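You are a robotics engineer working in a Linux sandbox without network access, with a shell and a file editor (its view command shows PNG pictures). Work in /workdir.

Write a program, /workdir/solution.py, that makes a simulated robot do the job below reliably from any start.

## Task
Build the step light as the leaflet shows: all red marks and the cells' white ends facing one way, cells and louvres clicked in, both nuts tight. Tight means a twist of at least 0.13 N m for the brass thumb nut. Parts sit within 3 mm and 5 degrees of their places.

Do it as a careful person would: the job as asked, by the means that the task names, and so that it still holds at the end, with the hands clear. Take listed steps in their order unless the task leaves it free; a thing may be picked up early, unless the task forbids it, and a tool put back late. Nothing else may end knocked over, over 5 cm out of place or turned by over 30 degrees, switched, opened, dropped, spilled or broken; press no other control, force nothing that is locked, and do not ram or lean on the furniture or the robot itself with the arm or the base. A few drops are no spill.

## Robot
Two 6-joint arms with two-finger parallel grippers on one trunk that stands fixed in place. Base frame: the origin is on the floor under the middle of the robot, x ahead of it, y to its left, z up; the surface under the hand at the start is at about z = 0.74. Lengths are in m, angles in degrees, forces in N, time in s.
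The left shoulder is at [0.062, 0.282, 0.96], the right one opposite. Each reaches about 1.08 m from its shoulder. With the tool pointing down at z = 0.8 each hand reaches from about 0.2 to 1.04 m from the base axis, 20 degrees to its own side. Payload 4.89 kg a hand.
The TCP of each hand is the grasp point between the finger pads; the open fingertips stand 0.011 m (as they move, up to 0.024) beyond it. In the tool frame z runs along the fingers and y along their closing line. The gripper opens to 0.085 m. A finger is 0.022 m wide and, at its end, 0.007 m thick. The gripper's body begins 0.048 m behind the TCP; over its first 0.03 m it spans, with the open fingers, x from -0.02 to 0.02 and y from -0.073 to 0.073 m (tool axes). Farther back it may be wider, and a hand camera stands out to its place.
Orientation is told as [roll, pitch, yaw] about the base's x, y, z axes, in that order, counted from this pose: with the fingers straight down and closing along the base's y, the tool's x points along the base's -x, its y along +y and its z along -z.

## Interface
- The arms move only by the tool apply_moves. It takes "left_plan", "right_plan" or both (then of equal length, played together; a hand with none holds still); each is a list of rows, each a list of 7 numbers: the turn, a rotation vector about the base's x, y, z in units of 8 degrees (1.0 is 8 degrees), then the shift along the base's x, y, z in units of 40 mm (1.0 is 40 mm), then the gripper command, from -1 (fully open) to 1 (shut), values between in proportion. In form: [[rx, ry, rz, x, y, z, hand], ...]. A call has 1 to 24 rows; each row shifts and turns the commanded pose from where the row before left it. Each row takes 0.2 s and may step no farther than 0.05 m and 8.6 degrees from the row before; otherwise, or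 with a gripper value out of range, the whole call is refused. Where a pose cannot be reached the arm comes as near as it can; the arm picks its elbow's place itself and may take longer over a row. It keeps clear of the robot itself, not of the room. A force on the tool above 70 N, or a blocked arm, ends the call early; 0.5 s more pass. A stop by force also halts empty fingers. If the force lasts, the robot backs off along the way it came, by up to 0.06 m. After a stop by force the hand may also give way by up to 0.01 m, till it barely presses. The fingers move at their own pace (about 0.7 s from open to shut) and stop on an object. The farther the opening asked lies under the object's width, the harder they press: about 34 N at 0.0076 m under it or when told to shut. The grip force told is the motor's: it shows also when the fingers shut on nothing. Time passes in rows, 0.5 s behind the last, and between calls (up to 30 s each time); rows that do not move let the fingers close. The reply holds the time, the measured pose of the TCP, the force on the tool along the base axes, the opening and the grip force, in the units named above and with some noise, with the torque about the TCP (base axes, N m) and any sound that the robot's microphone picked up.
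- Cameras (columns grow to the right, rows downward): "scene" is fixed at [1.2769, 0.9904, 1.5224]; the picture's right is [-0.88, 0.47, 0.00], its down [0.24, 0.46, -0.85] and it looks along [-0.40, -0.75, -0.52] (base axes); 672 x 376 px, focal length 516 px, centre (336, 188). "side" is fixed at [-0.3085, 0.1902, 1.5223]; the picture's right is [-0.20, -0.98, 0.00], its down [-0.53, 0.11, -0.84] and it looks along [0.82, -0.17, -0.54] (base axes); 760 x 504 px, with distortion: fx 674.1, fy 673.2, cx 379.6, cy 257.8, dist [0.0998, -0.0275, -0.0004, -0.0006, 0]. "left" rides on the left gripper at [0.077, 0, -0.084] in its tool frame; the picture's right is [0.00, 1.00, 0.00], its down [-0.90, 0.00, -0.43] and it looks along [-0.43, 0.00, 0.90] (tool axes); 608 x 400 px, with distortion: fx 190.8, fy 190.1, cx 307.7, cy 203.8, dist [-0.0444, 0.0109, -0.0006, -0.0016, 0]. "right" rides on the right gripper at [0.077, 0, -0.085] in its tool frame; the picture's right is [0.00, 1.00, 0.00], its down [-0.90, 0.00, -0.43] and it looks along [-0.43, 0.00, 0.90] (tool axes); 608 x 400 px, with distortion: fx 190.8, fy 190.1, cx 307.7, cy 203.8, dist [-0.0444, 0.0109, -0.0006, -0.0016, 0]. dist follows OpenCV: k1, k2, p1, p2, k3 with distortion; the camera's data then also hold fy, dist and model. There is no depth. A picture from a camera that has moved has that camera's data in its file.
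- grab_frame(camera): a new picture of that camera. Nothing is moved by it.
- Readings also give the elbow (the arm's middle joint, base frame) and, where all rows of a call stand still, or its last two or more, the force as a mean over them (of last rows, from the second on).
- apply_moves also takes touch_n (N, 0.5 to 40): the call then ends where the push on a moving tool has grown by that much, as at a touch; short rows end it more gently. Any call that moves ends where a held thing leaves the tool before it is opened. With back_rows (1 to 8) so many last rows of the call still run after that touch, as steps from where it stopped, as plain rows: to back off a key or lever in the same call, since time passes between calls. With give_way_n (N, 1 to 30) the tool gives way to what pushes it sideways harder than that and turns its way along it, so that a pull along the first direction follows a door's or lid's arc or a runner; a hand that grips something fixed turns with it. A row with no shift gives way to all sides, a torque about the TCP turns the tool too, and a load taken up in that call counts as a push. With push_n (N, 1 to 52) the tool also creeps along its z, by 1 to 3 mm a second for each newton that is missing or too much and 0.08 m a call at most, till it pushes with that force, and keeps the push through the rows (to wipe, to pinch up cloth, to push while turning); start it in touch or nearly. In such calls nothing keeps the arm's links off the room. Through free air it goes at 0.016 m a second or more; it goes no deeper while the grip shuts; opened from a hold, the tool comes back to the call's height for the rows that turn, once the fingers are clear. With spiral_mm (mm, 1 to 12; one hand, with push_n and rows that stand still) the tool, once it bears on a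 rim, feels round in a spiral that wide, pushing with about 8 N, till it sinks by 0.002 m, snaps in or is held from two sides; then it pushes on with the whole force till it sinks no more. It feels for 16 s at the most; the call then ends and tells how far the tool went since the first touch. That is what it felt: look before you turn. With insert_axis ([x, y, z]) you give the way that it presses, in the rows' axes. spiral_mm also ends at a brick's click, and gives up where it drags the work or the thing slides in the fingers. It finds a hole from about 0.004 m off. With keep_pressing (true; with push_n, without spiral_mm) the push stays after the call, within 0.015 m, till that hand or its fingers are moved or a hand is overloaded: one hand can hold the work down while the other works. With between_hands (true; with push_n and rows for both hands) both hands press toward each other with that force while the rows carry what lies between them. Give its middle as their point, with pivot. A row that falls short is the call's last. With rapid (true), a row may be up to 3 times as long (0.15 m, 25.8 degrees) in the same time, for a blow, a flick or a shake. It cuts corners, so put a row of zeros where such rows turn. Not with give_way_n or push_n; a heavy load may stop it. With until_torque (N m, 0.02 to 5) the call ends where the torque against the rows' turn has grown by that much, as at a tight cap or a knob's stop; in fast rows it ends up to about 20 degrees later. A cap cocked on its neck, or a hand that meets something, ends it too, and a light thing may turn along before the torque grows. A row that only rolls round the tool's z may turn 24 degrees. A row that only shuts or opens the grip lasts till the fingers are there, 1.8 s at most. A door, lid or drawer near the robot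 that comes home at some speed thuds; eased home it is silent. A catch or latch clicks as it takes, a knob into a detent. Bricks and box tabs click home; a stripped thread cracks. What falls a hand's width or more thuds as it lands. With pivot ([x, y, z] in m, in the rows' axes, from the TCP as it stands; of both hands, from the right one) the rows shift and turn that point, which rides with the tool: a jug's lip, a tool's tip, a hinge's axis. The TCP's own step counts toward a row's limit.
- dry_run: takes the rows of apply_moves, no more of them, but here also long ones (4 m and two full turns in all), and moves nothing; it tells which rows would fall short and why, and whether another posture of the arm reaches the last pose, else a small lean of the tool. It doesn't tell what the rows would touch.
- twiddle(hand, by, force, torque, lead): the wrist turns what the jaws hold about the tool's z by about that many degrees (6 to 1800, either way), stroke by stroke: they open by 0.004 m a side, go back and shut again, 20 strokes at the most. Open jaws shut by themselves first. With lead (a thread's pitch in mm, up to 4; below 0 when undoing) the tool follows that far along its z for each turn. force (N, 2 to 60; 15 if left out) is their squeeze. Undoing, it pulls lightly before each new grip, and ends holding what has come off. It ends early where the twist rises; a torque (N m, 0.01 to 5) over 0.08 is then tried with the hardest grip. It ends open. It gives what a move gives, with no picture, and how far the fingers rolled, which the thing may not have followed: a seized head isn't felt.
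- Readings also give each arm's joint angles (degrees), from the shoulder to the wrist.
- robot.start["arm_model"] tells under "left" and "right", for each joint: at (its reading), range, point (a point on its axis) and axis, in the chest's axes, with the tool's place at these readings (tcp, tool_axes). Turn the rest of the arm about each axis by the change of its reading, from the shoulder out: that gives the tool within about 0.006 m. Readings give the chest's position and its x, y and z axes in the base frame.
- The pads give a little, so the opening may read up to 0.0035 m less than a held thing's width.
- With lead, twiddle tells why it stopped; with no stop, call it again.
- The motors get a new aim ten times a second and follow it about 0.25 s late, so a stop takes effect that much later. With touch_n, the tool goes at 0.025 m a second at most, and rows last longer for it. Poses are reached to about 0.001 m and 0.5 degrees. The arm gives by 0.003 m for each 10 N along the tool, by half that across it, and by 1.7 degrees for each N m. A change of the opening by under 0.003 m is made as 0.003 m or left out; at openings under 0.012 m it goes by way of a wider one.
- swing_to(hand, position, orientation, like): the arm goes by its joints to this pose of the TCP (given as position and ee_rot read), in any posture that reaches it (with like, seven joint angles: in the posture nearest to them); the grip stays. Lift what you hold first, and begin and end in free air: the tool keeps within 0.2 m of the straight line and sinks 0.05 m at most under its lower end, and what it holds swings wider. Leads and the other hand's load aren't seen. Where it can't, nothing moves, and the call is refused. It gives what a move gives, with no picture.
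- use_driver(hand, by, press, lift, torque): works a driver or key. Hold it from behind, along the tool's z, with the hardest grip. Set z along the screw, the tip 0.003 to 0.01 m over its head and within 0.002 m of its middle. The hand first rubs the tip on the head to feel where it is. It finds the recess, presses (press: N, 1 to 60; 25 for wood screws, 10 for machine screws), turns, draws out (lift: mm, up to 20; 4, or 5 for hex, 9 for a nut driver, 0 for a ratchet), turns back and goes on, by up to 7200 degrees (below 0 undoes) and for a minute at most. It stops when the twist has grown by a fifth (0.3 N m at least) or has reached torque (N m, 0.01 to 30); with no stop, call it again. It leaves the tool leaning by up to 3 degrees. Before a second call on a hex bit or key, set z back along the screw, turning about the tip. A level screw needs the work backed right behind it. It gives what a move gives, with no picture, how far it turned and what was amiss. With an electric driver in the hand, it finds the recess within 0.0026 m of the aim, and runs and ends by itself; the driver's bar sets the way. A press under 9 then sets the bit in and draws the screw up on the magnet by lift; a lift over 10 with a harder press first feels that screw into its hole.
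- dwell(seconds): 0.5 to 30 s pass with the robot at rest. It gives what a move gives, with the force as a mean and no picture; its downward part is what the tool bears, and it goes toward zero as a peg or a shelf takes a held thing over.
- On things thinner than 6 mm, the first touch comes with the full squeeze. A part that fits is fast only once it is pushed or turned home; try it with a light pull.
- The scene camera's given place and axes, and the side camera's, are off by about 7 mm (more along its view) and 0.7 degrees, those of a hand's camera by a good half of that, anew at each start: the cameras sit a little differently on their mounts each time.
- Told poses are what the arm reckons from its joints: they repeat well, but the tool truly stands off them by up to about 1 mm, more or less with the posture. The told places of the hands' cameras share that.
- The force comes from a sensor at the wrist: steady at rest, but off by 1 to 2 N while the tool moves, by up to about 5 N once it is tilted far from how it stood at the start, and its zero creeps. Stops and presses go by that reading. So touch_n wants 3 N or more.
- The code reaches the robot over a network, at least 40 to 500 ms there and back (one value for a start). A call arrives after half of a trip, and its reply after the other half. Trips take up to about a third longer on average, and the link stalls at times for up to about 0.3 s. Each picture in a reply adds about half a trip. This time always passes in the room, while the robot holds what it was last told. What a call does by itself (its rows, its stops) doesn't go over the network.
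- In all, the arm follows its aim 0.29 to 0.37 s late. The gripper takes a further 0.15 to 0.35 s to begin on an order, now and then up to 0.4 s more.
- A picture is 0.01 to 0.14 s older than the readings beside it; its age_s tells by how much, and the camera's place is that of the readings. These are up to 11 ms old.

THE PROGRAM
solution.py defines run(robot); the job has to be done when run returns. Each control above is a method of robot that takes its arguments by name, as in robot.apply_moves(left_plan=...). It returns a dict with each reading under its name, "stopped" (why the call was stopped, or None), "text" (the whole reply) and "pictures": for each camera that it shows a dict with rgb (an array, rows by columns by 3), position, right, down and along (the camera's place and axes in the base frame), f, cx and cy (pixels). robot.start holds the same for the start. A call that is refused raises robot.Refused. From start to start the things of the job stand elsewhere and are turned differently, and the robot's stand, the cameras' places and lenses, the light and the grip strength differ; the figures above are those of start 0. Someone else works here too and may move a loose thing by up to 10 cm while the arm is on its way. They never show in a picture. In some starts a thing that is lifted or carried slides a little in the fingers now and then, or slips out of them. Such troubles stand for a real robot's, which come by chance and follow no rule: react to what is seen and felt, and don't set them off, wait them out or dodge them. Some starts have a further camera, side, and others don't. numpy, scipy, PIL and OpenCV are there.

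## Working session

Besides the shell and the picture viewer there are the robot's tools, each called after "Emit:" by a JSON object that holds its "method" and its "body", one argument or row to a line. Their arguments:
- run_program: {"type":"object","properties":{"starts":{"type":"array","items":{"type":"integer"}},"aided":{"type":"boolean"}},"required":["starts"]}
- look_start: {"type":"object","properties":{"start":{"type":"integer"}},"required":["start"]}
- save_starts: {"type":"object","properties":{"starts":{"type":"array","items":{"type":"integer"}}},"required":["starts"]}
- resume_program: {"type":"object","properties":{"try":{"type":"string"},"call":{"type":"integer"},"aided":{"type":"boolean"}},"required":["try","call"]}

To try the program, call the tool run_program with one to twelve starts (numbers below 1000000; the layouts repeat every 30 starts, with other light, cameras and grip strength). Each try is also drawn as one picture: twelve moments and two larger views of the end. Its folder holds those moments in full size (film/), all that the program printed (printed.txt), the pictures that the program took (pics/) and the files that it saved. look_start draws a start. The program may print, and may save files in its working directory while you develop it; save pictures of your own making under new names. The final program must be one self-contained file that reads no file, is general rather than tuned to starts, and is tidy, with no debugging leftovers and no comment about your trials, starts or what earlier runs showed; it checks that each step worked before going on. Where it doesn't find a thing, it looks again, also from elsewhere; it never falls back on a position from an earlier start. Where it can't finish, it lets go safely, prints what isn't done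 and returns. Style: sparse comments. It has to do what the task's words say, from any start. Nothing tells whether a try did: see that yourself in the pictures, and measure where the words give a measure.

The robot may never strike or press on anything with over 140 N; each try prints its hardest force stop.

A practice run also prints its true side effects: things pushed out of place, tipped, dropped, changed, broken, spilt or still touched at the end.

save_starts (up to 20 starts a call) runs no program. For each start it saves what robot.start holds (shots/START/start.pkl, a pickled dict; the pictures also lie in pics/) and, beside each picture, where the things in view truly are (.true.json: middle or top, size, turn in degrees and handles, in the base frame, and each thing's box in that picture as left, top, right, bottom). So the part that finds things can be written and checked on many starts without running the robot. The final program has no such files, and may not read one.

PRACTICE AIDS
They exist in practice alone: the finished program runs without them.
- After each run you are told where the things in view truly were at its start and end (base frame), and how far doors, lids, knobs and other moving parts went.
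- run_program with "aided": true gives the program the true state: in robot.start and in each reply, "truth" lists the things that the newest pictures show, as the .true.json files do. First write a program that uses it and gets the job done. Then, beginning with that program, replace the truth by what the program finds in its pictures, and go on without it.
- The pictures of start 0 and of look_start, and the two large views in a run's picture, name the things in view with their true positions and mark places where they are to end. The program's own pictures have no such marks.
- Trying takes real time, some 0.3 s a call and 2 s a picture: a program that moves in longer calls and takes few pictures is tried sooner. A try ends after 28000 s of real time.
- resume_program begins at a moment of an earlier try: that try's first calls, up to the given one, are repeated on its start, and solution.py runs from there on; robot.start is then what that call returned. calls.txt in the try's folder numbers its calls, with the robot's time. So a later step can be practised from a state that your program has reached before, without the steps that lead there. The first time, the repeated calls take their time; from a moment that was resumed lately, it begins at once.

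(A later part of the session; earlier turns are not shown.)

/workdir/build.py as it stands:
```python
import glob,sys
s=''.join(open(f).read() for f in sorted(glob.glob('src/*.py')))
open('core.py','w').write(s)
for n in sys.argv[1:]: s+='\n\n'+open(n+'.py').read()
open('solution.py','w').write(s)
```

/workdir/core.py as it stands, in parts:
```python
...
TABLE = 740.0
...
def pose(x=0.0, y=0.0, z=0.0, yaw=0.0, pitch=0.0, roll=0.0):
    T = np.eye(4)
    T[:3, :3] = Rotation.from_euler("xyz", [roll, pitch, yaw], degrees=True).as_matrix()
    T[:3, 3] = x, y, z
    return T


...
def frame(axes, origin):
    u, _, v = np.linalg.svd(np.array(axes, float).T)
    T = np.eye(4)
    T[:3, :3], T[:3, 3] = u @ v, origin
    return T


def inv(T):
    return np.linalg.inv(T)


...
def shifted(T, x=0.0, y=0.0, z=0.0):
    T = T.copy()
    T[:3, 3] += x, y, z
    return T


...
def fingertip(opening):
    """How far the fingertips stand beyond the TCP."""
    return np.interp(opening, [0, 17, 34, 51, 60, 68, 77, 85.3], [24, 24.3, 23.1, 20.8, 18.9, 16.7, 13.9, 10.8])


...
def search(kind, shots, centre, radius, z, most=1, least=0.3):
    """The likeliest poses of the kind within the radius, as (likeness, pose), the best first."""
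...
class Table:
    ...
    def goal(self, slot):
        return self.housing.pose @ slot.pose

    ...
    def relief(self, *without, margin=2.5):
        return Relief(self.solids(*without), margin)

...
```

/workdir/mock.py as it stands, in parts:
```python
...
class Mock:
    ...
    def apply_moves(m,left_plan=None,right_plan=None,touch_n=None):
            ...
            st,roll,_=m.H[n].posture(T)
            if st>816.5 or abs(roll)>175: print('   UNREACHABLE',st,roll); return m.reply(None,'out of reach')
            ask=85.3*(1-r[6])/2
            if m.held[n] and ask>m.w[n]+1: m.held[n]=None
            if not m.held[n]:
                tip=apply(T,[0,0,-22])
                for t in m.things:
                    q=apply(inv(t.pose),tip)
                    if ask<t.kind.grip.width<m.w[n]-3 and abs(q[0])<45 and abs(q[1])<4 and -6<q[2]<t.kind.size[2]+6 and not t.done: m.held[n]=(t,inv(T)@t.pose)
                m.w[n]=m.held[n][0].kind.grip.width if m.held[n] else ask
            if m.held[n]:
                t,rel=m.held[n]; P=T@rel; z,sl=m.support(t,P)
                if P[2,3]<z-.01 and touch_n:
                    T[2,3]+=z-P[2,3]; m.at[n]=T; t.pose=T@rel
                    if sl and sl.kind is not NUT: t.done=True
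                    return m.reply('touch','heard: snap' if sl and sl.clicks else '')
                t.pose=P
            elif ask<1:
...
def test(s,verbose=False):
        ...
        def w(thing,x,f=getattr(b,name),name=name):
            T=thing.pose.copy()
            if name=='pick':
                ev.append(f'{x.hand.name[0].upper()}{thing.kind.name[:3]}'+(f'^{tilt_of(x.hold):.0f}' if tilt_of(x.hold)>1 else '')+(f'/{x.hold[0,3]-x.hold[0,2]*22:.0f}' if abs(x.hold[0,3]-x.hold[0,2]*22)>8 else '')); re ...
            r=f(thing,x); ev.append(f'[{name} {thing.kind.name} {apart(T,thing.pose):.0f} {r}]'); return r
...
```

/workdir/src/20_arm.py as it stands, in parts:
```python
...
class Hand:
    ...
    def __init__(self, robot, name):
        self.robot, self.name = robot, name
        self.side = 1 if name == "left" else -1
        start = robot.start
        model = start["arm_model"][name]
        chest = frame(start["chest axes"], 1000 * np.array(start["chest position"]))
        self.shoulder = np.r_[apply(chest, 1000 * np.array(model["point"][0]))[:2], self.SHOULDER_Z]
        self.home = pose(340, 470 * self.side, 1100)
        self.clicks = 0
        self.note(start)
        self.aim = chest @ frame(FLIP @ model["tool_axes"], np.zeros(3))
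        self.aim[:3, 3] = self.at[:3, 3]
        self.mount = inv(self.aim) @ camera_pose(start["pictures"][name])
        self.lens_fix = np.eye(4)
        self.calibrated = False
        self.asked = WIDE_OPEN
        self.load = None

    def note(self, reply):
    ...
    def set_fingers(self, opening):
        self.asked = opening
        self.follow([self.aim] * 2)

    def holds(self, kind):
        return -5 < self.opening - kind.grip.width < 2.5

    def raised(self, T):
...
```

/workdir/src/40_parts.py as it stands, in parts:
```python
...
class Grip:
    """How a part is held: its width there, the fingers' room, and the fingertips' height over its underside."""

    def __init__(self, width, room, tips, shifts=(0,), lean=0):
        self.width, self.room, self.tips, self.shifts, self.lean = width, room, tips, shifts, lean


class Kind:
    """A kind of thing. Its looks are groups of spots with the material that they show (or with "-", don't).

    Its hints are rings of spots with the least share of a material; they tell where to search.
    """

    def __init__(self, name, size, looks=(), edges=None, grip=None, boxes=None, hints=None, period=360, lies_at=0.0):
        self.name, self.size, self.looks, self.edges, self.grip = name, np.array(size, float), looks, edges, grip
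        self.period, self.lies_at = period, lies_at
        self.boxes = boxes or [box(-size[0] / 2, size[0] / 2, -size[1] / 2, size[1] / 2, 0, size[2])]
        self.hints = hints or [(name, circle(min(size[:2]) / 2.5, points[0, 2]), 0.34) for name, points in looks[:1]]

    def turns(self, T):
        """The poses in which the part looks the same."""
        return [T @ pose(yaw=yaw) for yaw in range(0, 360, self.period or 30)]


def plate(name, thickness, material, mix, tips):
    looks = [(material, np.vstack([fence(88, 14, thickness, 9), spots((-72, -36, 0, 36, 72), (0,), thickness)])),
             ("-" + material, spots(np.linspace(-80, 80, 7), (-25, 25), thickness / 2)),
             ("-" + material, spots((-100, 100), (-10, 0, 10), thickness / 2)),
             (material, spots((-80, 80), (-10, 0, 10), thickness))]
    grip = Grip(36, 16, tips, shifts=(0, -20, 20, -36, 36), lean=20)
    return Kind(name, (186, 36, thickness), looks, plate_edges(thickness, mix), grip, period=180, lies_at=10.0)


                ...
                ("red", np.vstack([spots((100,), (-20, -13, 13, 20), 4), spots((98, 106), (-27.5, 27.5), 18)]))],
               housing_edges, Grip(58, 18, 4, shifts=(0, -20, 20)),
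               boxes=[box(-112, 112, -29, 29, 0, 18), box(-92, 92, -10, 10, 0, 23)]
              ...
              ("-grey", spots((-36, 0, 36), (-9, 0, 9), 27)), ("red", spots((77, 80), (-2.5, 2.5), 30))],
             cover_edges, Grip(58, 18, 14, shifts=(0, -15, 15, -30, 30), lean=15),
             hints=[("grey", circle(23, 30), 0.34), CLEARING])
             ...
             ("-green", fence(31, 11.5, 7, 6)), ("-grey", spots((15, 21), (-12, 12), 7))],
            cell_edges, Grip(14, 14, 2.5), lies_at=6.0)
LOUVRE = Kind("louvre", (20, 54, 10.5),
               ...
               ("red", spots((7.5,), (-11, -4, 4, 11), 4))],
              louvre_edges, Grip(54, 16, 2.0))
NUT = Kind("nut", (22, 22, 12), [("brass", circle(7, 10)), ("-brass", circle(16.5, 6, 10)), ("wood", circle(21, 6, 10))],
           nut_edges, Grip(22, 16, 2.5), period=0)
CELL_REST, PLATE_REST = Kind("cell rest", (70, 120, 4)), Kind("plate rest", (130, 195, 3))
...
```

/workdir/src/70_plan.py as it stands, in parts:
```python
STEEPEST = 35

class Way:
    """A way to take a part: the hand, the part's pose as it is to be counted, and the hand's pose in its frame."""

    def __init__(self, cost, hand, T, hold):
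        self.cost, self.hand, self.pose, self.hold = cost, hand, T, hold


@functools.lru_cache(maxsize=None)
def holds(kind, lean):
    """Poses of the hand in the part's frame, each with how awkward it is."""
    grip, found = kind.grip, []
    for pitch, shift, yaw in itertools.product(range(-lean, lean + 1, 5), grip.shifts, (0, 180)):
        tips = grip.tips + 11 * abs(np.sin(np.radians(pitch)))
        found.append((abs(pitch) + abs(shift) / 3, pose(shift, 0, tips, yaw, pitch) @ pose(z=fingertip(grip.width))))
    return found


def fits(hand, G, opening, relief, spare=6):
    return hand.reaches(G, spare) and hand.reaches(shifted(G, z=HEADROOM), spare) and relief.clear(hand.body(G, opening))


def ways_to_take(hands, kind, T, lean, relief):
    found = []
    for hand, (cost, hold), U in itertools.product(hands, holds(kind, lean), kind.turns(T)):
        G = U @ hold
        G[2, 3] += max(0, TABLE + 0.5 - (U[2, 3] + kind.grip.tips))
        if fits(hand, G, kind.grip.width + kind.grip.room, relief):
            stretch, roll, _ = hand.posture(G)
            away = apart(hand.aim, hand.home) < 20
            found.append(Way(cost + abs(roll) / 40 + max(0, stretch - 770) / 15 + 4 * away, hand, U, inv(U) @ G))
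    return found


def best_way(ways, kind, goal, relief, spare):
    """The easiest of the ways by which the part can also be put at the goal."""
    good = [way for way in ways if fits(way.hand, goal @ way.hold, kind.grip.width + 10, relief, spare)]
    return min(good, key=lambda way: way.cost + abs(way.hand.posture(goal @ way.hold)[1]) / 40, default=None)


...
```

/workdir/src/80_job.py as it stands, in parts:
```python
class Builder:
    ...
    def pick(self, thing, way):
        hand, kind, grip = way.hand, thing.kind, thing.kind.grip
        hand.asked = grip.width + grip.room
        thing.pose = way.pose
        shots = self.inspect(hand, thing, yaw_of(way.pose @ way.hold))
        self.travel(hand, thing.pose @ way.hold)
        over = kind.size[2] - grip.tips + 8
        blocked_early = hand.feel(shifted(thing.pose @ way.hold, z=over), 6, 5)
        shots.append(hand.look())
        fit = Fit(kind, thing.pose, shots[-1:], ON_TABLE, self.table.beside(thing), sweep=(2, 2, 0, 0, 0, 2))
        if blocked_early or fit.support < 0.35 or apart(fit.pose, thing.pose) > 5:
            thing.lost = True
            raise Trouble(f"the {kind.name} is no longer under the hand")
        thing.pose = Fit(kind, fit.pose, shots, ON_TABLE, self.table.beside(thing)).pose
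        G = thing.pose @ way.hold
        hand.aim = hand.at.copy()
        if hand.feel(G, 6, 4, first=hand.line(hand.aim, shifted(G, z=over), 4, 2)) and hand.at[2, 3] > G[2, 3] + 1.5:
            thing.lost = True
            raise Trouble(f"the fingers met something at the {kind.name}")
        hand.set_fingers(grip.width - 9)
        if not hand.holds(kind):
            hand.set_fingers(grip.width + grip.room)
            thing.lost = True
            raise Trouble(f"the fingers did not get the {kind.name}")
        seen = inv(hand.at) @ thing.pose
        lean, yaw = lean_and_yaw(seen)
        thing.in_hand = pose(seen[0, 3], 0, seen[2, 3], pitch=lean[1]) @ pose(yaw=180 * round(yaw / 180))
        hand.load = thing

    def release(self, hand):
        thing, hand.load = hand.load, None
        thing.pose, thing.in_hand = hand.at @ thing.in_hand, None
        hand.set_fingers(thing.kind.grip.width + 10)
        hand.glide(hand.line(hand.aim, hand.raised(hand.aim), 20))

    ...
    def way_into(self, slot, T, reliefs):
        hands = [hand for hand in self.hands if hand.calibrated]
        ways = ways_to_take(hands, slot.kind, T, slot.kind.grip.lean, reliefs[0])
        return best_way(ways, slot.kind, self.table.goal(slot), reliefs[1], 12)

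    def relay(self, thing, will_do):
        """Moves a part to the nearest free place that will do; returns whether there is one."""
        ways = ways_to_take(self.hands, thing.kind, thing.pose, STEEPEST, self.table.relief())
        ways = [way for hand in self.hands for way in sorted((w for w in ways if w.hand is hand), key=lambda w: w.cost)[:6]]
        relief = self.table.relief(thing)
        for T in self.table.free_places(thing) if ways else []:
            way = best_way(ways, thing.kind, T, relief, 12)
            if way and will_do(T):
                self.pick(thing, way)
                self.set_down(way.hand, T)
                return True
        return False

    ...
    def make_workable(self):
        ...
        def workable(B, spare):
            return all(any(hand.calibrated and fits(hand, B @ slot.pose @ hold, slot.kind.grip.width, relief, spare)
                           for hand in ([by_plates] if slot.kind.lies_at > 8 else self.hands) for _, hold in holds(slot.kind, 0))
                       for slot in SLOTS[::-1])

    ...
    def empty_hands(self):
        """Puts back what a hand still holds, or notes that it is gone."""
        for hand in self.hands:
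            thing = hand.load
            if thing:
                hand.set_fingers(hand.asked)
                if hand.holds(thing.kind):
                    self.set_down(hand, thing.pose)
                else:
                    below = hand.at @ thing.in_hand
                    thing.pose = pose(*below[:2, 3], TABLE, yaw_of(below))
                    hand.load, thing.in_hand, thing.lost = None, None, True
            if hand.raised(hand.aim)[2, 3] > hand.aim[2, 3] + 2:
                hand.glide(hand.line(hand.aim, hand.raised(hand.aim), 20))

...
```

```bash
cd /workdir && (python3 mock.py $(seq 4 14) > tmp/o1.txt 2>&1 & python3 mock.py $(seq 15 24) > tmp/o2.txt 2>&1; wait; cat tmp/o1.txt tmp/o2.txt | cut -c1-330)
```

```text
4 ok 198c 83p 849s cpu1 lr Rcel Rcel Rcel Lboa Lref Llen^10 Rcov Rlou Rlou Rlou Rlou Rnut Rnut
5 ok 202c 85p 871s cpu1 lr Rcel Rcel Rcel Lboa Lref^20 [slide lens 60 True] Llen^20 Lcov Llou Llou Llou Rlou Lnut Lnut
6 ok 232c 89p 948s cpu2 lr Lhou [relay housing 196 True] Lcel Lcel Rcel [relay cell 117 True] Lcel Lboa Lref Llen^5 Lcov Llou Llou Llou Rlou [relay louvre 45 True] Llou Lnut Lnut
7 ok 211c 85p 902s cpu1 lr Lcel Lcel Lcel Lboa Lref^20 [slide lens 70 True] Llen^20 Rcov^5 Llou Llou Llou Rlou Lnut Rnut
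8 ok 193c 83p 832s cpu1 lr Rcel Rcel Rcel Lboa Lref Llen^5 Rcov Rlou Rlou Rlou Rlou Rnut Rnut
9 ok 203c 84p 864s cpu1 lr Rcel Rcel Rcel Lboa Lref [slide lens 55 True] Llen^10 Lcov Llou Llou Llou Llou Lnut Lnut
10 ok 226c 89p 940s cpu2 lr Lcel Lcel Lcel Lboa^10 [slide reflector 70 True] Lref^15 [slide lens 140 True] Llen^20 Lcov Llou Llou Llou Rlou [relay louvre 66 True] Llou Lnut Rnut
11 ok 200c 83p 862s cpu1 lr Rcel Rcel Rcel Lboa Lref^5 Llen^10 Lcov Llou Llou Rlou Rlou Lnut Lnut
12 ok 191c 83p 828s cpu1 lr Rcel Rcel Rcel Rboa Rref Rlen Rcov Rlou Rlou Rlou Rlou Rnut Rnut
13 ok 241c 91p 964s cpu2 lr Lcel Lcel Lcel Lboa Lref^20/-20 [slide lens 75 True] Llen^20 Lcov Llou Llou^5 [relay louvre 81 True] Llou Llou^15 [relay louvre 59 True] Llou Rlou [relay louvre 73 True] Llou Lnut Lnut
14 ok 225c 89p 939s cpu2 lr Lcel Lcel Lcel Lboa [slide reflector 40 True] Lref^15 [slide lens 110 True] Llen^15 Lcov Llou Llou Llou Rlou [relay louvre 62 True] Llou Lnut Lnut
15 ok 217c 87p 920s cpu2 lr Rcel Rcel Rcel Lboa^5 [slide reflector 70 True] Lref^5 [slide lens 140 True] Llen^5 Rcov Rlou Rlou Rlou Rlou Rnut Lnut
16 ok 211c 86p 892s cpu2 lr Rcel Rcel Rcel Lboa Lref [slide lens 75 True] Llen Lcov Llou Rlou Rlou Rlou^10 [relay louvre 64 True] Rlou Rnut Rnut
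17 ok 206c 85p 867s cpu2 lr Rcel Rcel Rcel Lboa Lref Llen Lcov^5 Llou Llou Llou Llou^15 [relay louvre 49 True] Llou Lnut Rnut
18 ok 195c 83p 844s cpu1 lr Rcel Rcel Rcel Lboa Lref Llen^20/36 Rcov Rlou Rlou Rlou Rlou Lnut Lnut
19 ok 209c 85p 889s cpu1 lr Rcel Rcel Rcel Lboa Lref [slide lens 30 True] Llen^5 Rcov Rlou Rlou Rlou Rlou Rnut Lnut
the louvre cannot be brought within reach; trying again
the louvre cannot be brought within reach; trying again
the louvre cannot be brought within reach; trying again
the louvre cannot be brought within reach; trying again
the louvre cannot be brought within reach; trying again
the louvre cannot be brought within reach; trying again
the louvre cannot be brought within reach
20 FAIL giving up 172c 77p 503s cpu2 lr Rcel Rcel Rcel Lboa Lref^5 [slide lens 75 True] Llen Rcov^15/29 Rlou Rlou Rlou [relay louvre 0 False] [slide louvre 0 False] [relay louvre 0 False] [slide louvre 0 False] [relay louvre 0 False] [slide louvre 0 False] [relay louvre 0 False] [slide louvre 0 False] [relay louvre 0 False] [sli
21 ok 205c 84p 858s cpu2 lr Lcel Lcel Lcel Lboa Lref Llen Lcov^30/29 [relay cover 115 True] Lcov Llou Llou Llou Llou Lnut Lnut
22 ok 211c 84p 908s cpu1 lr Rcel Rcel Rcel Lboa Lref^15 [slide lens 40 True] Llen^20/20 Lcov Llou Llou Llou Rlou Rnut Rnut
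23 ok 195c 83p 845s cpu1 lr Rcel Rcel Rcel Lboa Lref^5 Llen^20/20 Rcov Rlou Rlou Rlou Rlou Lnut Lnut
24 ok 230c 89p 963s cpu2 lr Rcel Lcel Lcel Lboa Lref [slide lens 50 True] Llen Lcov Llou Rlou Rlou [relay louvre 53 True] Llou [relay louvre 0 False] [slide louvre 145 True] Llou Lnut Rnut
```

```bash
cd /workdir && python3 - <<'E'
p='src/40_parts.py'; s=open(p).read()
s=s.replace('''    """How a part is held: its width there, the fingers' room, and the fingertips' height over its underside."""

    def __init__(self, width, room, tips, shifts=(0,), lean=0):
        self.width, self.room, self.tips, self.shifts, self.lean = width, room, tips, shifts, lean
''','''    """How a part is held: its width there, the fingertips' height over its underside, and the leeway in that."""

    def __init__(self, width, tips, shifts=(0,), lean=0, yaws=(0, 180)):
        self.width, self.tips, self.shifts, self.lean, self.yaws = width, tips, shifts, lean, yaws
        self.open = width + 16
''')
s=s.replace('''edges=None, grip=None, boxes=None, hints=None, period=360, lies_at=0.0):
        self.name, self.size, self.looks, self.edges, self.grip = name, np.array(size, float), looks, edges, grip''','''edges=None, grips=(), boxes=None, hints=None, period=360, lies_at=0.0):
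        self.name, self.size, self.looks, self.edges, self.grips = name, np.array(size, float), looks, edges, grips''')
s=s.replace('''    Its hints are rings of spots with the least share of a material; they tell where to search.
''','''    Its hints are rings of spots with the least share of a material; they tell where to search.
    It is put into the assembly with the first of its grips.
''')
s=s.replace("Grip(36, 16, tips,","Grip(36, tips,").replace("mix), grip, period","mix), [grip], period")
s=s.replace("Grip(58, 18, 4, shifts=(0, -20, 20))","[Grip(58, 4, shifts=(0, -20, 20))]").replace("Grip(58, 18, 14, shifts=(0, -15, 15, -30, 30), lean=15)","[Grip(58, 14, shifts=(0, -15, 15, -30, 30), lean=15)]")
s=s.replace("Grip(14, 14, 2.5)","[Grip(14, 2.5)]").replace("Grip(54, 16, 2.0)","[Grip(54, 2.0), Grip(20, 1.5, shifts=(-21, 21), yaws=(90, 270))]").replace("Grip(22, 16, 2.5)","[Grip(22, 2.5)]")
open(p,'w').write(s)

p='src/70_plan.py'; s=open(p).read()
i=s.index('class Way'); j=s.index('def fits')
s=s[:i]+'''class Way:
    """A way to take a part: the hand, the grip, the part's pose as it is counted, and the hand's pose in its frame."""

    def __init__(self, cost, hand, grip, T, hold):
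        self.cost, self.hand, self.grip, self.pose, self.hold = cost, hand, grip, T, hold


@functools.lru_cache(maxsize=None)
def holds(grip, lean):
    """Poses of the hand in the part's frame, each with how awkward it is. A leaning pad grips near its low corner."""
    found = []
    for pitch, shift, yaw in itertools.product(range(-lean, lean + 1, 5), grip.shifts, grip.yaws):
        sine = np.sin(np.radians(pitch))
        tips = grip.tips + (11 - 12 * abs(sine)) * abs(sine)
        hold = pose(yaw=yaw) @ pose(shift, 0, tips, pitch=pitch) @ pose(-12 * sine, 0, fingertip(grip.width))
        found.append((abs(pitch) + abs(shift) / 3, hold))
    return found


'''+s[j:]
s=s.replace('''def ways_to_take(hands, kind, T, lean, relief):
    found = []
    for hand, (cost, hold), U in itertools.product(hands, holds(kind, lean), kind.turns(T)):
        G = U @ hold
        G[2, 3] += max(0, TABLE + 0.5 - (U[2, 3] + kind.grip.tips))
        if fits(hand, G, kind.grip.width + kind.grip.room, relief):''','''def ways_to_take(hands, grip, poses, lean, relief):
    found = []
    for hand, (cost, hold), U in itertools.product(hands, holds(grip, lean), poses):
        G = shifted(U @ hold, z=max(0, TABLE + 0.5 - U[2, 3] - grip.tips))
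        if fits(hand, G, grip.open, relief):''')
s=s.replace("4 * away, hand, U,","4 * away, hand, grip, U,")
s=s.replace("def best_way(ways, kind, goal, relief, spare):","def best_way(ways, goal, relief):").replace("kind.grip.width + 10, relief, spare)]","way.grip.width + 10, relief, 12)]")
open(p,'w').write(s)

p='src/20_arm.py'; s=open(p).read()
s=s.replace('''    def holds(self, kind):
        return -5 < self.opening - kind.grip.width < 2.5
''','''    def holding(self):
        return -5 < self.opening - self.grip.width < 2.5
''').replace("        self.load = None\n","        self.load = self.grip = None\n")
open(p,'w').write(s)

p='src/80_job.py'; s=open(p).read()
s=s.replace('''        hand, kind, grip = way.hand, thing.kind, thing.kind.grip
        hand.asked = grip.width + grip.room
''','''        hand, kind, grip = way.hand, thing.kind, way.grip
        hand.asked, hand.grip = grip.open, grip
''').replace("hand.set_fingers(grip.width + grip.room)","hand.set_fingers(grip.open)")
s=s.replace("hand.holds(kind)","hand.holding()").replace("hand.holds(thing.kind)","hand.holding()")
s=s.replace("pose(yaw=180 * round(yaw / 180))","pose(yaw=90 * round(yaw / 90))")
s=s.replace("hand.set_fingers(thing.kind.grip.width + 10)","hand.set_fingers(hand.grip.width + 10)")
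s=s.replace('''        hands = [hand for hand in self.hands if hand.calibrated]
        ways = ways_to_take(hands, slot.kind, T, slot.kind.grip.lean, reliefs[0])
        return best_way(ways, slot.kind, self.table.goal(slot), reliefs[1], 12)''','''        hands, grip = [hand for hand in self.hands if hand.calibrated], slot.kind.grips[0]
        return best_way(ways_to_take(hands, grip, slot.kind.turns(T), grip.lean, reliefs[0]), self.table.goal(slot), reliefs[1])''')
s=s.replace('''        ways = ways_to_take(self.hands, thing.kind, thing.pose, STEEPEST, self.table.relief())
        ways = [way for hand in self.hands for way in sorted((w for w in ways if w.hand is hand), key=lambda w: w.cost)[:6]]
''','''        relief, ways = self.table.relief(), []
        for hand, grip in itertools.product(self.hands, thing.kind.grips):
            ways += sorted(ways_to_take([hand], grip, thing.kind.turns(thing.pose), STEEPEST, relief), key=lambda w: w.cost)[:4]
        ways = [way for way in ways if way.cost < min(other.cost for other in ways) + 12]
''').replace("best_way(ways, thing.kind, T, relief, 12)","best_way(ways, T, relief)")
s=s.replace("slot.kind.grip.width, relief, spare)","slot.kind.grips[0].width, relief, spare)").replace("holds(slot.kind, 0))","holds(slot.kind.grips[0], 0))")
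open(p,'w').write(s)
p='mock.py'; s=open(p).read()
s=s.replace('''                    if ask<t.kind.grip.width<m.w[n]-3 and abs(q[0])<45 and abs(q[1])<4 and -6<q[2]<t.kind.size[2]+6 and not t.done: m.held[n]=(t,inv(T)@t.pose)
                m.w[n]=m.held[n][0].kind.grip.width if m.held[n] else ask''','''                    for k,g in enumerate(t.kind.grips):
                        if ask<g.width<m.w[n]-3 and abs(q[k])<45 and abs(q[1-k])<(9 if t.kind is NUT else 4) and -6<q[2]<t.kind.size[2]+6 and not t.done: m.held[n]=(t,inv(T)@t.pose); m.w[n]=g.width
                if not m.held[n]: m.w[n]=ask''')
s=s.replace("f'{x.hand.name[0].upper()}{thing.kind.name[:3]}'","f'{x.hand.name[0].upper()}{thing.kind.name[:3]}'+('X' if x.grip is not thing.kind.grips[0] else '')")
open(p,'w').write(s)
E
python3 build.py; (python3 mock.py $(seq 1 12) > tmp/o1.txt 2>&1 & python3 mock.py $(seq 13 24) > tmp/o2.txt 2>&1; wait; cat tmp/o1.txt tmp/o2.txt | sed 's/ [LR]cel//g; s/ [LR]nut//g; s/ True//g' | cut -c1-260)
```

```text
1 ok 209c 84p 884s cpu1 lr Lboa Lref Llen Lcov Llou Llou Llou Rlou [relay louvre 45] Llou
2 ok 208c 85p 894s cpu1 lr Lboa^15 Lref^20/16 [slide lens 45] Llen^20/16 Lcov Llou Llou Llou Llou
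3 ok 214c 87p 903s cpu2 lr Lboa Lref^5 [slide lens 40] Llen^20 Lcov Llou Llou Rlou Rlou^5 [relay louvre 43] Rlou
4 ok 198c 83p 849s cpu1 lr Lboa Lref Llen^10 Rcov Rlou Rlou Rlou Rlou
5 ok 202c 85p 871s cpu1 lr Lboa Lref^20 [slide lens 60] Llen^20/16 Lcov Llou Llou Llou Rlou
6 ok 232c 89p 948s cpu2 lr Lhou [relay housing 196] [relay cell 117] Lboa Lref Llen^5 Lcov Llou Llou Llou Rlou [relay louvre 45] Llou
7 ok 211c 85p 902s cpu1 lr Lboa Lref^20 [slide lens 70] Llen^20 Rcov^5 Llou Llou Llou Rlou
8 ok 193c 83p 832s cpu1 lr Lboa Lref Llen^5 Rcov Rlou Rlou Rlou Rlou
9 ok 203c 84p 863s cpu1 lr Lboa Lref [slide lens 60] Llen^5 Lcov Llou Llou Llou Llou
10 ok 226c 89p 940s cpu2 lr Lboa^10 [slide reflector 70] Lref^15 [slide lens 140] Llen^20 Lcov Llou Llou Llou Rlou [relay louvre 66] Llou
11 ok 200c 83p 862s cpu1 lr Lboa Lref^5 Llen^10 Lcov Llou Llou Rlou Rlou
12 ok 191c 83p 828s cpu1 lr Rboa Rref Rlen Rcov Rlou Rlou Rlou Rlou
13 ok 241c 91p 964s cpu2 lr Lboa Lref^20/-16 [slide lens 80] Llen^20 Lcov Llou Llou^5 [relay louvre 81] Llou Llou^15 [relay louvre 59] Llou Rlou [relay louvre 73] Llou
14 ok 225c 89p 939s cpu2 lr Lboa [slide reflector 40] Lref^15 [slide lens 115] Llen^15 Lcov Llou Llou Llou Rlou [relay louvre 62] Llou
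15 ok 217c 87p 920s cpu2 lr Lboa^5 [slide reflector 70] Lref^5 [slide lens 140] Llen^10 Rcov Rlou Rlou Rlou Rlou
16 ok 211c 86p 892s cpu2 lr Lboa Lref [slide lens 75] Llen Lcov Llou Rlou Rlou Rlou^15 [relay louvre 64] Rlou
17 ok 206c 85p 873s cpu2 lr Lboa Lref Llen Rcov Rlou Rlou Rlou RlouX [relay louvre 49] Rlou
18 ok 202c 85p 865s cpu1 lr Lboa Lref [slide lens 30] Llen^10 Rcov Rlou Rlou Rlou Rlou
19 ok 209c 85p 889s cpu1 lr Lboa Lref [slide lens 35] Llen Rcov Rlou Rlou Rlou Rlou
20 ok 217c 87p 926s cpu2 lr Lboa Lref^5 [slide lens 75] Llen Rcov^15/26 Rlou Rlou Rlou RlouX [relay louvre 49] Llou
21 ok 205c 84p 858s cpu1 lr Lboa Lref Llen Lcov^35/23 [relay cover 115] Lcov Llou Llou Llou Llou
22 ok 211c 84p 908s cpu1 lr Lboa Lref^15 [slide lens 40] Llen^20/16 Lcov Llou Llou Llou Rlou
23 ok 195c 83p 845s cpu1 lr Lboa Lref^5 Llen^20/16 Rcov Rlou Rlou Rlou Rlou
24 ok 234c 89p 968s cpu2 lr Lboa Lref [slide lens 50] Llen Lcov Llou Rlou Rlou [relay louvre 53] Llou LlouX^30 [relay louvre 130] Llou
```

```bash
cd /workdir && python3 build.py devlog xf && python3 -c "import solution"
```

```text
(no output)
```

Emit:
{"method": "run_program", "body": {
  "starts": [30,40,36,51,54,58],
  "aided": true
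}}

```text
start 30: the program ran to its end; ended at 186 s after 106 calls; force stops 0; side effects: none; picture: runs/016_start30/film.png
truly, at the start (base frame, m): step light housing middle [0.642, 0.077, 0.769], turned 141.0 degrees; green lamp board middle [0.837, 0.296, 0.751], turned -116.0 degrees; white reflector middle [0.902, 0.265, 0.755], turned -116.0 degrees; blue lens middle [0.967, 0.233, 0.753], turned -116.0 degrees; step light cover middle [0.804, -0.02, 0.757], turned -140.0 degrees; green cell middle [0.599, -0.059, 0.753], turned -137.0 degrees; green cell middle [0.628, -0.09, 0.753], turned -137.0 degrees; green cell middle [0.657, -0.12, 0.753], turned -137.0 degrees; brass thumb nut middle [0.531, -0.217, 0.746], turned -178.0 degrees; brass thumb nut middle [0.603, 0.007, 0.746], turned 33.0 degrees; black louvre middle [0.951, -0.018, 0.745], turned 91.0 degrees; black louvre middle [0.85, -0.128, 0.745], turned 179.0 degrees; black louvre middle [0.715, -0.319, 0.745], turned 95.0 degrees; black louvre middle [0.462, -0.062, 0.745], turned 107.0 degrees; cell rest middle [0.627, -0.089, 0.746], turned -137.0 degrees
truly, at the end (base frame, m): step light housing middle [0.642, 0.077, 0.769], turned 141.0 degrees; green lamp board middle [0.837, 0.296, 0.751], turned -116.0 degrees; white reflector middle [0.902, 0.265, 0.755], turned -116.0 degrees; blue lens middle [0.967, 0.233, 0.753], turned -116.0 degrees; step light cover middle [0.804, -0.02, 0.757], turned -140.0 degrees; green cell middle [0.687, 0.042, 0.755], turned 141.0 degrees; green cell middle [0.642, 0.077, 0.756], turned 141.0 degrees; green cell middle [0.656, -0.12, 0.753], turned -137.0 degrees; brass thumb nut middle [0.531, -0.217, 0.746],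 turned -178.0 degrees; brass thumb nut middle [0.603, 0.007, 0.746], turned 33.0 degrees; black louvre middle [0.951, -0.018, 0.745], turned 91.0 degrees; black louvre middle [0.85, -0.128, 0.745], turned 179.0 degrees; black louvre middle [0.715, -0.319, 0.745], turned 95.0 degrees; black louvre middle [0.462, -0.062, 0.745], turned 107.0 degrees
the right hand was stopped: stopped in row 5 (right hand): the held thing left the tool; the commanded pose is now the measured one; trying again
the cell cannot be brought within reach; trying again
the cell cannot be brought within reach; trying again
the cell cannot be brought within reach; trying again
the cell cannot be brought within reach; trying again
the cell cannot be brought within reach; trying again
the cell cannot be brought within reach
giving up
Not done: cell, board, reflector, lens, cover, louvre, louvre, louvre, louvre, nut, nut

start 40: the program ran to its end; ended at 700 s after 332 calls; force stops 0; side effects: none; picture: runs/016_start40/film.png
truly, at the start (base frame, m): step light housing middle [0.761, 0.251, 0.769], turned -147.0 degrees; green lamp board middle [0.916, 0.109, 0.751], turned -101.0 degrees; white reflector middle [0.986, 0.095, 0.755], turned -101.0 degrees; blue lens middle [1.057, 0.081, 0.753], turned -101.0 degrees; step light cover middle [0.709, 0.051, 0.757], turned 139.0 degrees; green cell middle [0.66, -0.035, 0.753], turned -159.0 degrees; green cell middle [0.675, -0.074, 0.753], turned -159.0 degrees; green cell middle [0.69, -0.114, 0.753], turned -159.0 degrees; brass thumb nut middle [0.435, -0.159, 0.746], turned 164.0 degrees; brass thumb nut middle [0.839, -0.147, 0.746], turned -166.0 degrees; black louvre middle [0.834, -0.064, 0.745],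 turned 44.0 degrees; black louvre middle [0.576, -0.274, 0.745], turned 64.0 degrees; black louvre middle [0.639, -0.235, 0.745], turned 144.0 degrees; black louvre middle [0.463, 0.052, 0.745], turned -2.0 degrees; cell rest middle [0.675, -0.073, 0.746], turned -159.0 degrees; step light leaflet middle [0.934, -0.279, 0.873], turned -135.0 degrees
truly, at the end (base frame, m): step light housing middle [0.762, 0.252, 0.769], turned -148.0 degrees; green lamp board middle [0.762, 0.252, 0.765], turned -148.0 degrees; white reflector middle [0.763, 0.252, 0.772], turned -148.0 degrees; blue lens middle [0.763, 0.252, 0.78], turned -148.0 degrees; step light cover middle [0.762, 0.252, 0.775], turned -147.0 degrees; green cell middle [0.811, 0.282, 0.755], turned -148.0 degrees; green cell middle [0.762, 0.252, 0.756], turned -148.0 degrees; green cell middle [0.714, 0.221, 0.756], turned -148.0 degrees; brass thumb nut middle [0.435, -0.159, 0.746], turned 164.0 degrees; brass thumb nut middle [0.839, -0.147, 0.746], turned -166.0 degrees; black louvre middle [0.849, -0.001, 0.745], turned 40.0 degrees; black louvre middle [0.747, 0.242, 0.793], turned -147.0 degrees; black louvre middle [0.808, 0.281, 0.793], turned -148.0 degrees; black louvre middle [0.777, 0.261, 0.793], turned -147.0 degrees
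the louvre is not where it was; trying again
the louvre is not where it was; trying again
the louvre is not where it was; trying again
the louvre is not where it was; trying again
the louvre is not where it was; trying again
the louvre is not where it was; trying again
the louvre is not where it was
giving up
Not done: louvre, nut, nut

start 36: the program ran to its end; ended at 1137 s after 411 calls; force stops 0; side effects: none; picture: runs/016_start36/film.png
truly, at the start (base frame, m): step light housing middle [0.855, 0.009, 0.769], turned -23.0 degrees; green lamp board middle [0.904, 0.324, 0.751], turned -166.0 degrees; white reflector middle [0.921, 0.255, 0.755], turned -166.0 degrees; blue lens middle [0.939, 0.185, 0.753], turned -166.0 degrees; step light cover middle [0.611, 0.056, 0.757], turned -133.0 degrees; green cell middle [0.686, -0.132, 0.753], turned -159.0 degrees; green cell middle [0.702, -0.171, 0.753], turned -159.0 degrees; green cell middle [0.717, -0.21, 0.753], turned -159.0 degrees; brass thumb nut middle [0.58, -0.076, 0.746], turned -67.0 degrees; brass thumb nut middle [0.64, -0.041, 0.746], turned -24.0 degrees; black louvre middle [0.81, -0.097, 0.745], turned -134.0 degrees; black louvre middle [0.562, -0.265, 0.745], turned 49.0 degrees; black louvre middle [0.446, -0.084, 0.745], turned -37.0 degrees; black louvre middle [0.647, -0.252, 0.745], turned -138.0 degrees; cell rest middle [0.701, -0.17, 0.746], turned -159.0 degrees
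truly, at the end (base frame, m): step light housing middle [0.748, 0.177, 0.769], turned -53.0 degrees; green lamp board middle [0.747, 0.177, 0.765], turned 127.0 degrees; white reflector middle [0.748, 0.176, 0.772], turned 127.0 degrees; blue lens middle [0.748, 0.176, 0.78], turned 127.0 degrees; step light cover middle [0.748, 0.177, 0.775], turned -53.0 degrees; green cell middle [0.748, 0.177, 0.755], turned -53.0 degrees; green cell middle [0.713, 0.222, 0.755], turned -53.0 degrees; green cell middle [0.782, 0.131, 0.756], turned -52.0 degrees; brass thumb nut middle [0.809, 0.096, 0.794], turned -105.0 degrees; brass thumb nut middle [0.687, 0.257, 0.794], turned -53.0 degrees; black louvre middle [0.78, 0.133, 0.793], turned -53.0 degrees; black louvre middle [0.737, 0.191, 0.793], turned -53.0 degrees; black louvre middle [0.715, 0.22, 0.793], turned -53.0 degrees; black louvre middle [0.759, 0.162, 0.793], turned -53.0 degrees
the left hand was stopped: stopped in row 19 (left hand): the held thing left the tool; the commanded pose is now the measured one; trying again
the left hand was stopped: stopped in row 6 (left hand): the held thing left the tool; the commanded pose is now the measured one; trying again
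the left hand was stopped: stopped in row 7 (left hand): the held thing left the tool; the commanded pose is now the measured one; trying again
The step light is built.

start 51: the program ran to its end; ended at 1176 s after 559 calls; force stops 0; side effects: none; picture: runs/016_start51/film.png
truly, at the start (base frame, m): step light housing middle [0.692, 0.273, 0.769], turned -54.0 degrees; green lamp board middle [0.886, 0.453, 0.751], turned -170.0 degrees; white reflector middle [0.899, 0.382, 0.755], turned -170.0 degrees; blue lens middle [0.911, 0.311, 0.753], turned -170.0 degrees; step light cover middle [1.013, 0.145, 0.757], turned -142.0 degrees; green cell middle [0.627, -0.031, 0.753], turned -112.0 degrees; green cell middle [0.666, -0.047, 0.753], turned -112.0 degrees; green cell middle [0.705, -0.062, 0.753], turned -112.0 degrees; brass thumb nut middle [0.476, 0.082, 0.746], turned 8.0 degrees; brass thumb nut middle [0.549, 0.053, 0.746], turned 68.0 degrees; black louvre middle [0.787, 0.109, 0.745], turned -22.0 degrees; black louvre middle [0.496, 0.006, 0.745], turned -41.0 degrees; black louvre middle [0.598, 0.228, 0.745], turned -126.0 degrees; black louvre middle [0.664, 0.109, 0.745], turned -164.0 degrees; cell rest middle [0.665, -0.046, 0.746], turned -112.0 degrees; parts rest middle [0.899, 0.382, 0.745], turned -170.0 degrees
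truly, at the end (base frame, m): step light housing middle [0.691, 0.271, 0.769], turned -54.0 degrees; green lamp board middle [0.691, 0.271, 0.765], turned 126.0 degrees; white reflector middle [0.692, 0.271, 0.772], turned 126.0 degrees; blue lens middle [0.692, 0.271, 0.78], turned 126.0 degrees; step light cover middle [0.897, 0.121, 0.757], turned -128.0 degrees; green cell middle [0.658, 0.317, 0.755], turned -54.0 degrees; green cell middle [0.691, 0.271, 0.755], turned -54.0 degrees; green cell middle [0.725, 0.225, 0.755], turned -54.0 degrees; brass thumb nut middle [0.476, 0.082, 0.746], turned 8.0 degrees; brass thumb nut middle [0.549, 0.053, 0.746], turned 68.0 degrees; black louvre middle [0.787, 0.109, 0.745], turned -22.0 degrees; black louvre middle [0.496, 0.006, 0.745], turned -41.0 degrees; black louvre middle [0.598, 0.228, 0.745], turned -126.0 degrees; black louvre middle [0.664, 0.109, 0.745], turned -164.0 degrees
the cover does not go in; trying again
the cover does not go in; trying again
the cover does not go in; trying again
the cover does not go in; trying again
the cover does not go in; trying again
the cover does not go in; trying again
the cover does not go in
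giving up
Not done: cover, louvre, louvre, louvre, louvre, nut, nut

start 54: the program ran to its end; ended at 1145 s after 582 calls; force stops 0; side effects: none; picture: runs/016_start54/film.png
truly, at the start (base frame, m): step light housing middle [0.534, 0.121, 0.769], turned 39.0 degrees; green lamp board middle [0.863, 0.32, 0.751], turned -110.0 degrees; white reflector middle [0.93, 0.295, 0.755], turned -110.0 degrees; blue lens middle [0.998, 0.27, 0.753], turned -110.0 degrees; step light cover middle [0.828, -0.001, 0.757], turned -144.0 degrees; green cell middle [0.624, -0.091, 0.753], turned -152.0 degrees; green cell middle [0.644, -0.128, 0.753], turned -152.0 degrees; green cell middle [0.664, -0.166, 0.753], turned -152.0 degrees; brass thumb nut middle [0.876, -0.1, 0.746], turned 122.0 degrees; brass thumb nut middle [0.487, -0.048, 0.746], turned 102.0 degrees; black louvre middle [0.678, -0.273, 0.745], turned -175.0 degrees; black louvre middle [1.005, 0.047, 0.745], turned -76.0 degrees; black louvre middle [0.789, -0.186, 0.745], turned -91.0 degrees; black louvre middle [0.698, 0.076, 0.745], turned -51.0 degrees; cell rest middle [0.644, -0.128, 0.746], turned -152.0 degrees; step light leaflet middle [0.984, -0.281, 0.873], turned -137.0 degrees
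truly, at the end (base frame, m): step light housing middle [0.533, 0.119, 0.769], turned 39.0 degrees; green lamp board middle [0.533, 0.119, 0.765], turned -141.0 degrees; white reflector middle [0.533, 0.118, 0.772], turned -141.0 degrees; blue lens middle [0.533, 0.118, 0.78], turned -141.0 degrees; step light cover middle [0.833, -0.001, 0.757], turned -143.0 degrees; green cell middle [0.578, 0.154, 0.755], turned 39.0 degrees; green cell middle [0.533, 0.118, 0.755], turned 39.0 degrees; green cell middle [0.489, 0.083, 0.755], turned 39.0 degrees; brass thumb nut middle [0.876, -0.1, 0.746], turned 122.0 degrees; brass thumb nut middle [0.487, -0.048, 0.746], turned 102.0 degrees; black louvre middle [0.678, -0.273, 0.745], turned -175.0 degrees; black louvre middle [1.005, 0.047, 0.745], turned -76.0 degrees; black louvre middle [0.789, -0.186, 0.745], turned -91.0 degrees; black louvre middle [0.698, 0.076, 0.745], turned -51.0 degrees
the cover does not go in; trying again
the cover does not go in; trying again
the cover does not go in; trying again
the cover does not go in; trying again
the cover does not go in; trying again
the cover does not go in; trying again
the cover does not go in
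giving up
Not done: cover, louvre, louvre, louvre, louvre, nut, nut

start 58: the program ran to its end; ended at 1378 s after 533 calls; force stops 0; side effects: none; picture: runs/016_start58/film.png
truly, at the start (base frame, m): step light housing middle [0.788, 0.215, 0.769], turned -93.0 degrees; green lamp board middle [0.96, 0.353, 0.751], turned -124.0 degrees; white reflector middle [1.02, 0.313, 0.755], turned -124.0 degrees; blue lens middle [1.08, 0.273, 0.753], turned -124.0 degrees; step light cover middle [0.975, 0.023, 0.757], turned 79.0 degrees; green cell middle [0.699, 0.002, 0.753], turned -166.0 degrees; green cell middle [0.709, -0.039, 0.753], turned -166.0 degrees; green cell middle [0.719, -0.079, 0.753], turned -166.0 degrees; brass thumb nut middle [0.705, -0.182, 0.746], turned 48.0 degrees; brass thumb nut middle [0.822, -0.282, 0.746], turned 151.0 degrees; black louvre middle [0.628, 0.065, 0.745], turned -64.0 degrees; black louvre middle [0.58, 0.007, 0.745], turned 51.0 degrees; black louvre middle [0.787, -0.165, 0.745], turned 29.0 degrees; black louvre middle [0.854, -0.084, 0.745], turned 75.0 degrees; cell rest middle [0.709, -0.038, 0.746], turned -166.0 degrees; parts rest middle [1.02, 0.313, 0.745], turned -124.0 degrees
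truly, at the end (base frame, m): step light housing middle [0.787, 0.216, 0.769], turned -93.0 degrees; green lamp board middle [0.787, 0.216, 0.765], turned 87.0 degrees; white reflector middle [0.787, 0.216, 0.772], turned 87.0 degrees; blue lens middle [0.787, 0.215, 0.78], turned 87.0 degrees; step light cover middle [0.787, 0.216, 0.775], turned -93.0 degrees; green cell middle [0.791, 0.273, 0.755], turned -92.0 degrees; green cell middle [0.787, 0.216, 0.755], turned -93.0 degrees; green cell middle [0.784, 0.159, 0.755], turned -93.0 degrees; brass thumb nut middle [0.793, 0.317, 0.794], turned 148.0 degrees; brass thumb nut middle [0.782, 0.115, 0.794], turned 75.0 degrees; black louvre middle [0.79, 0.27, 0.793], turned -93.0 degrees; black louvre middle [0.788, 0.234, 0.793], turned -93.0 degrees; black louvre middle [0.786, 0.198, 0.793], turned -93.0 degrees; black louvre middle [0.784, 0.163, 0.793], turned -94.0 degrees
the lens does not go in; trying again
The step light is built.
```

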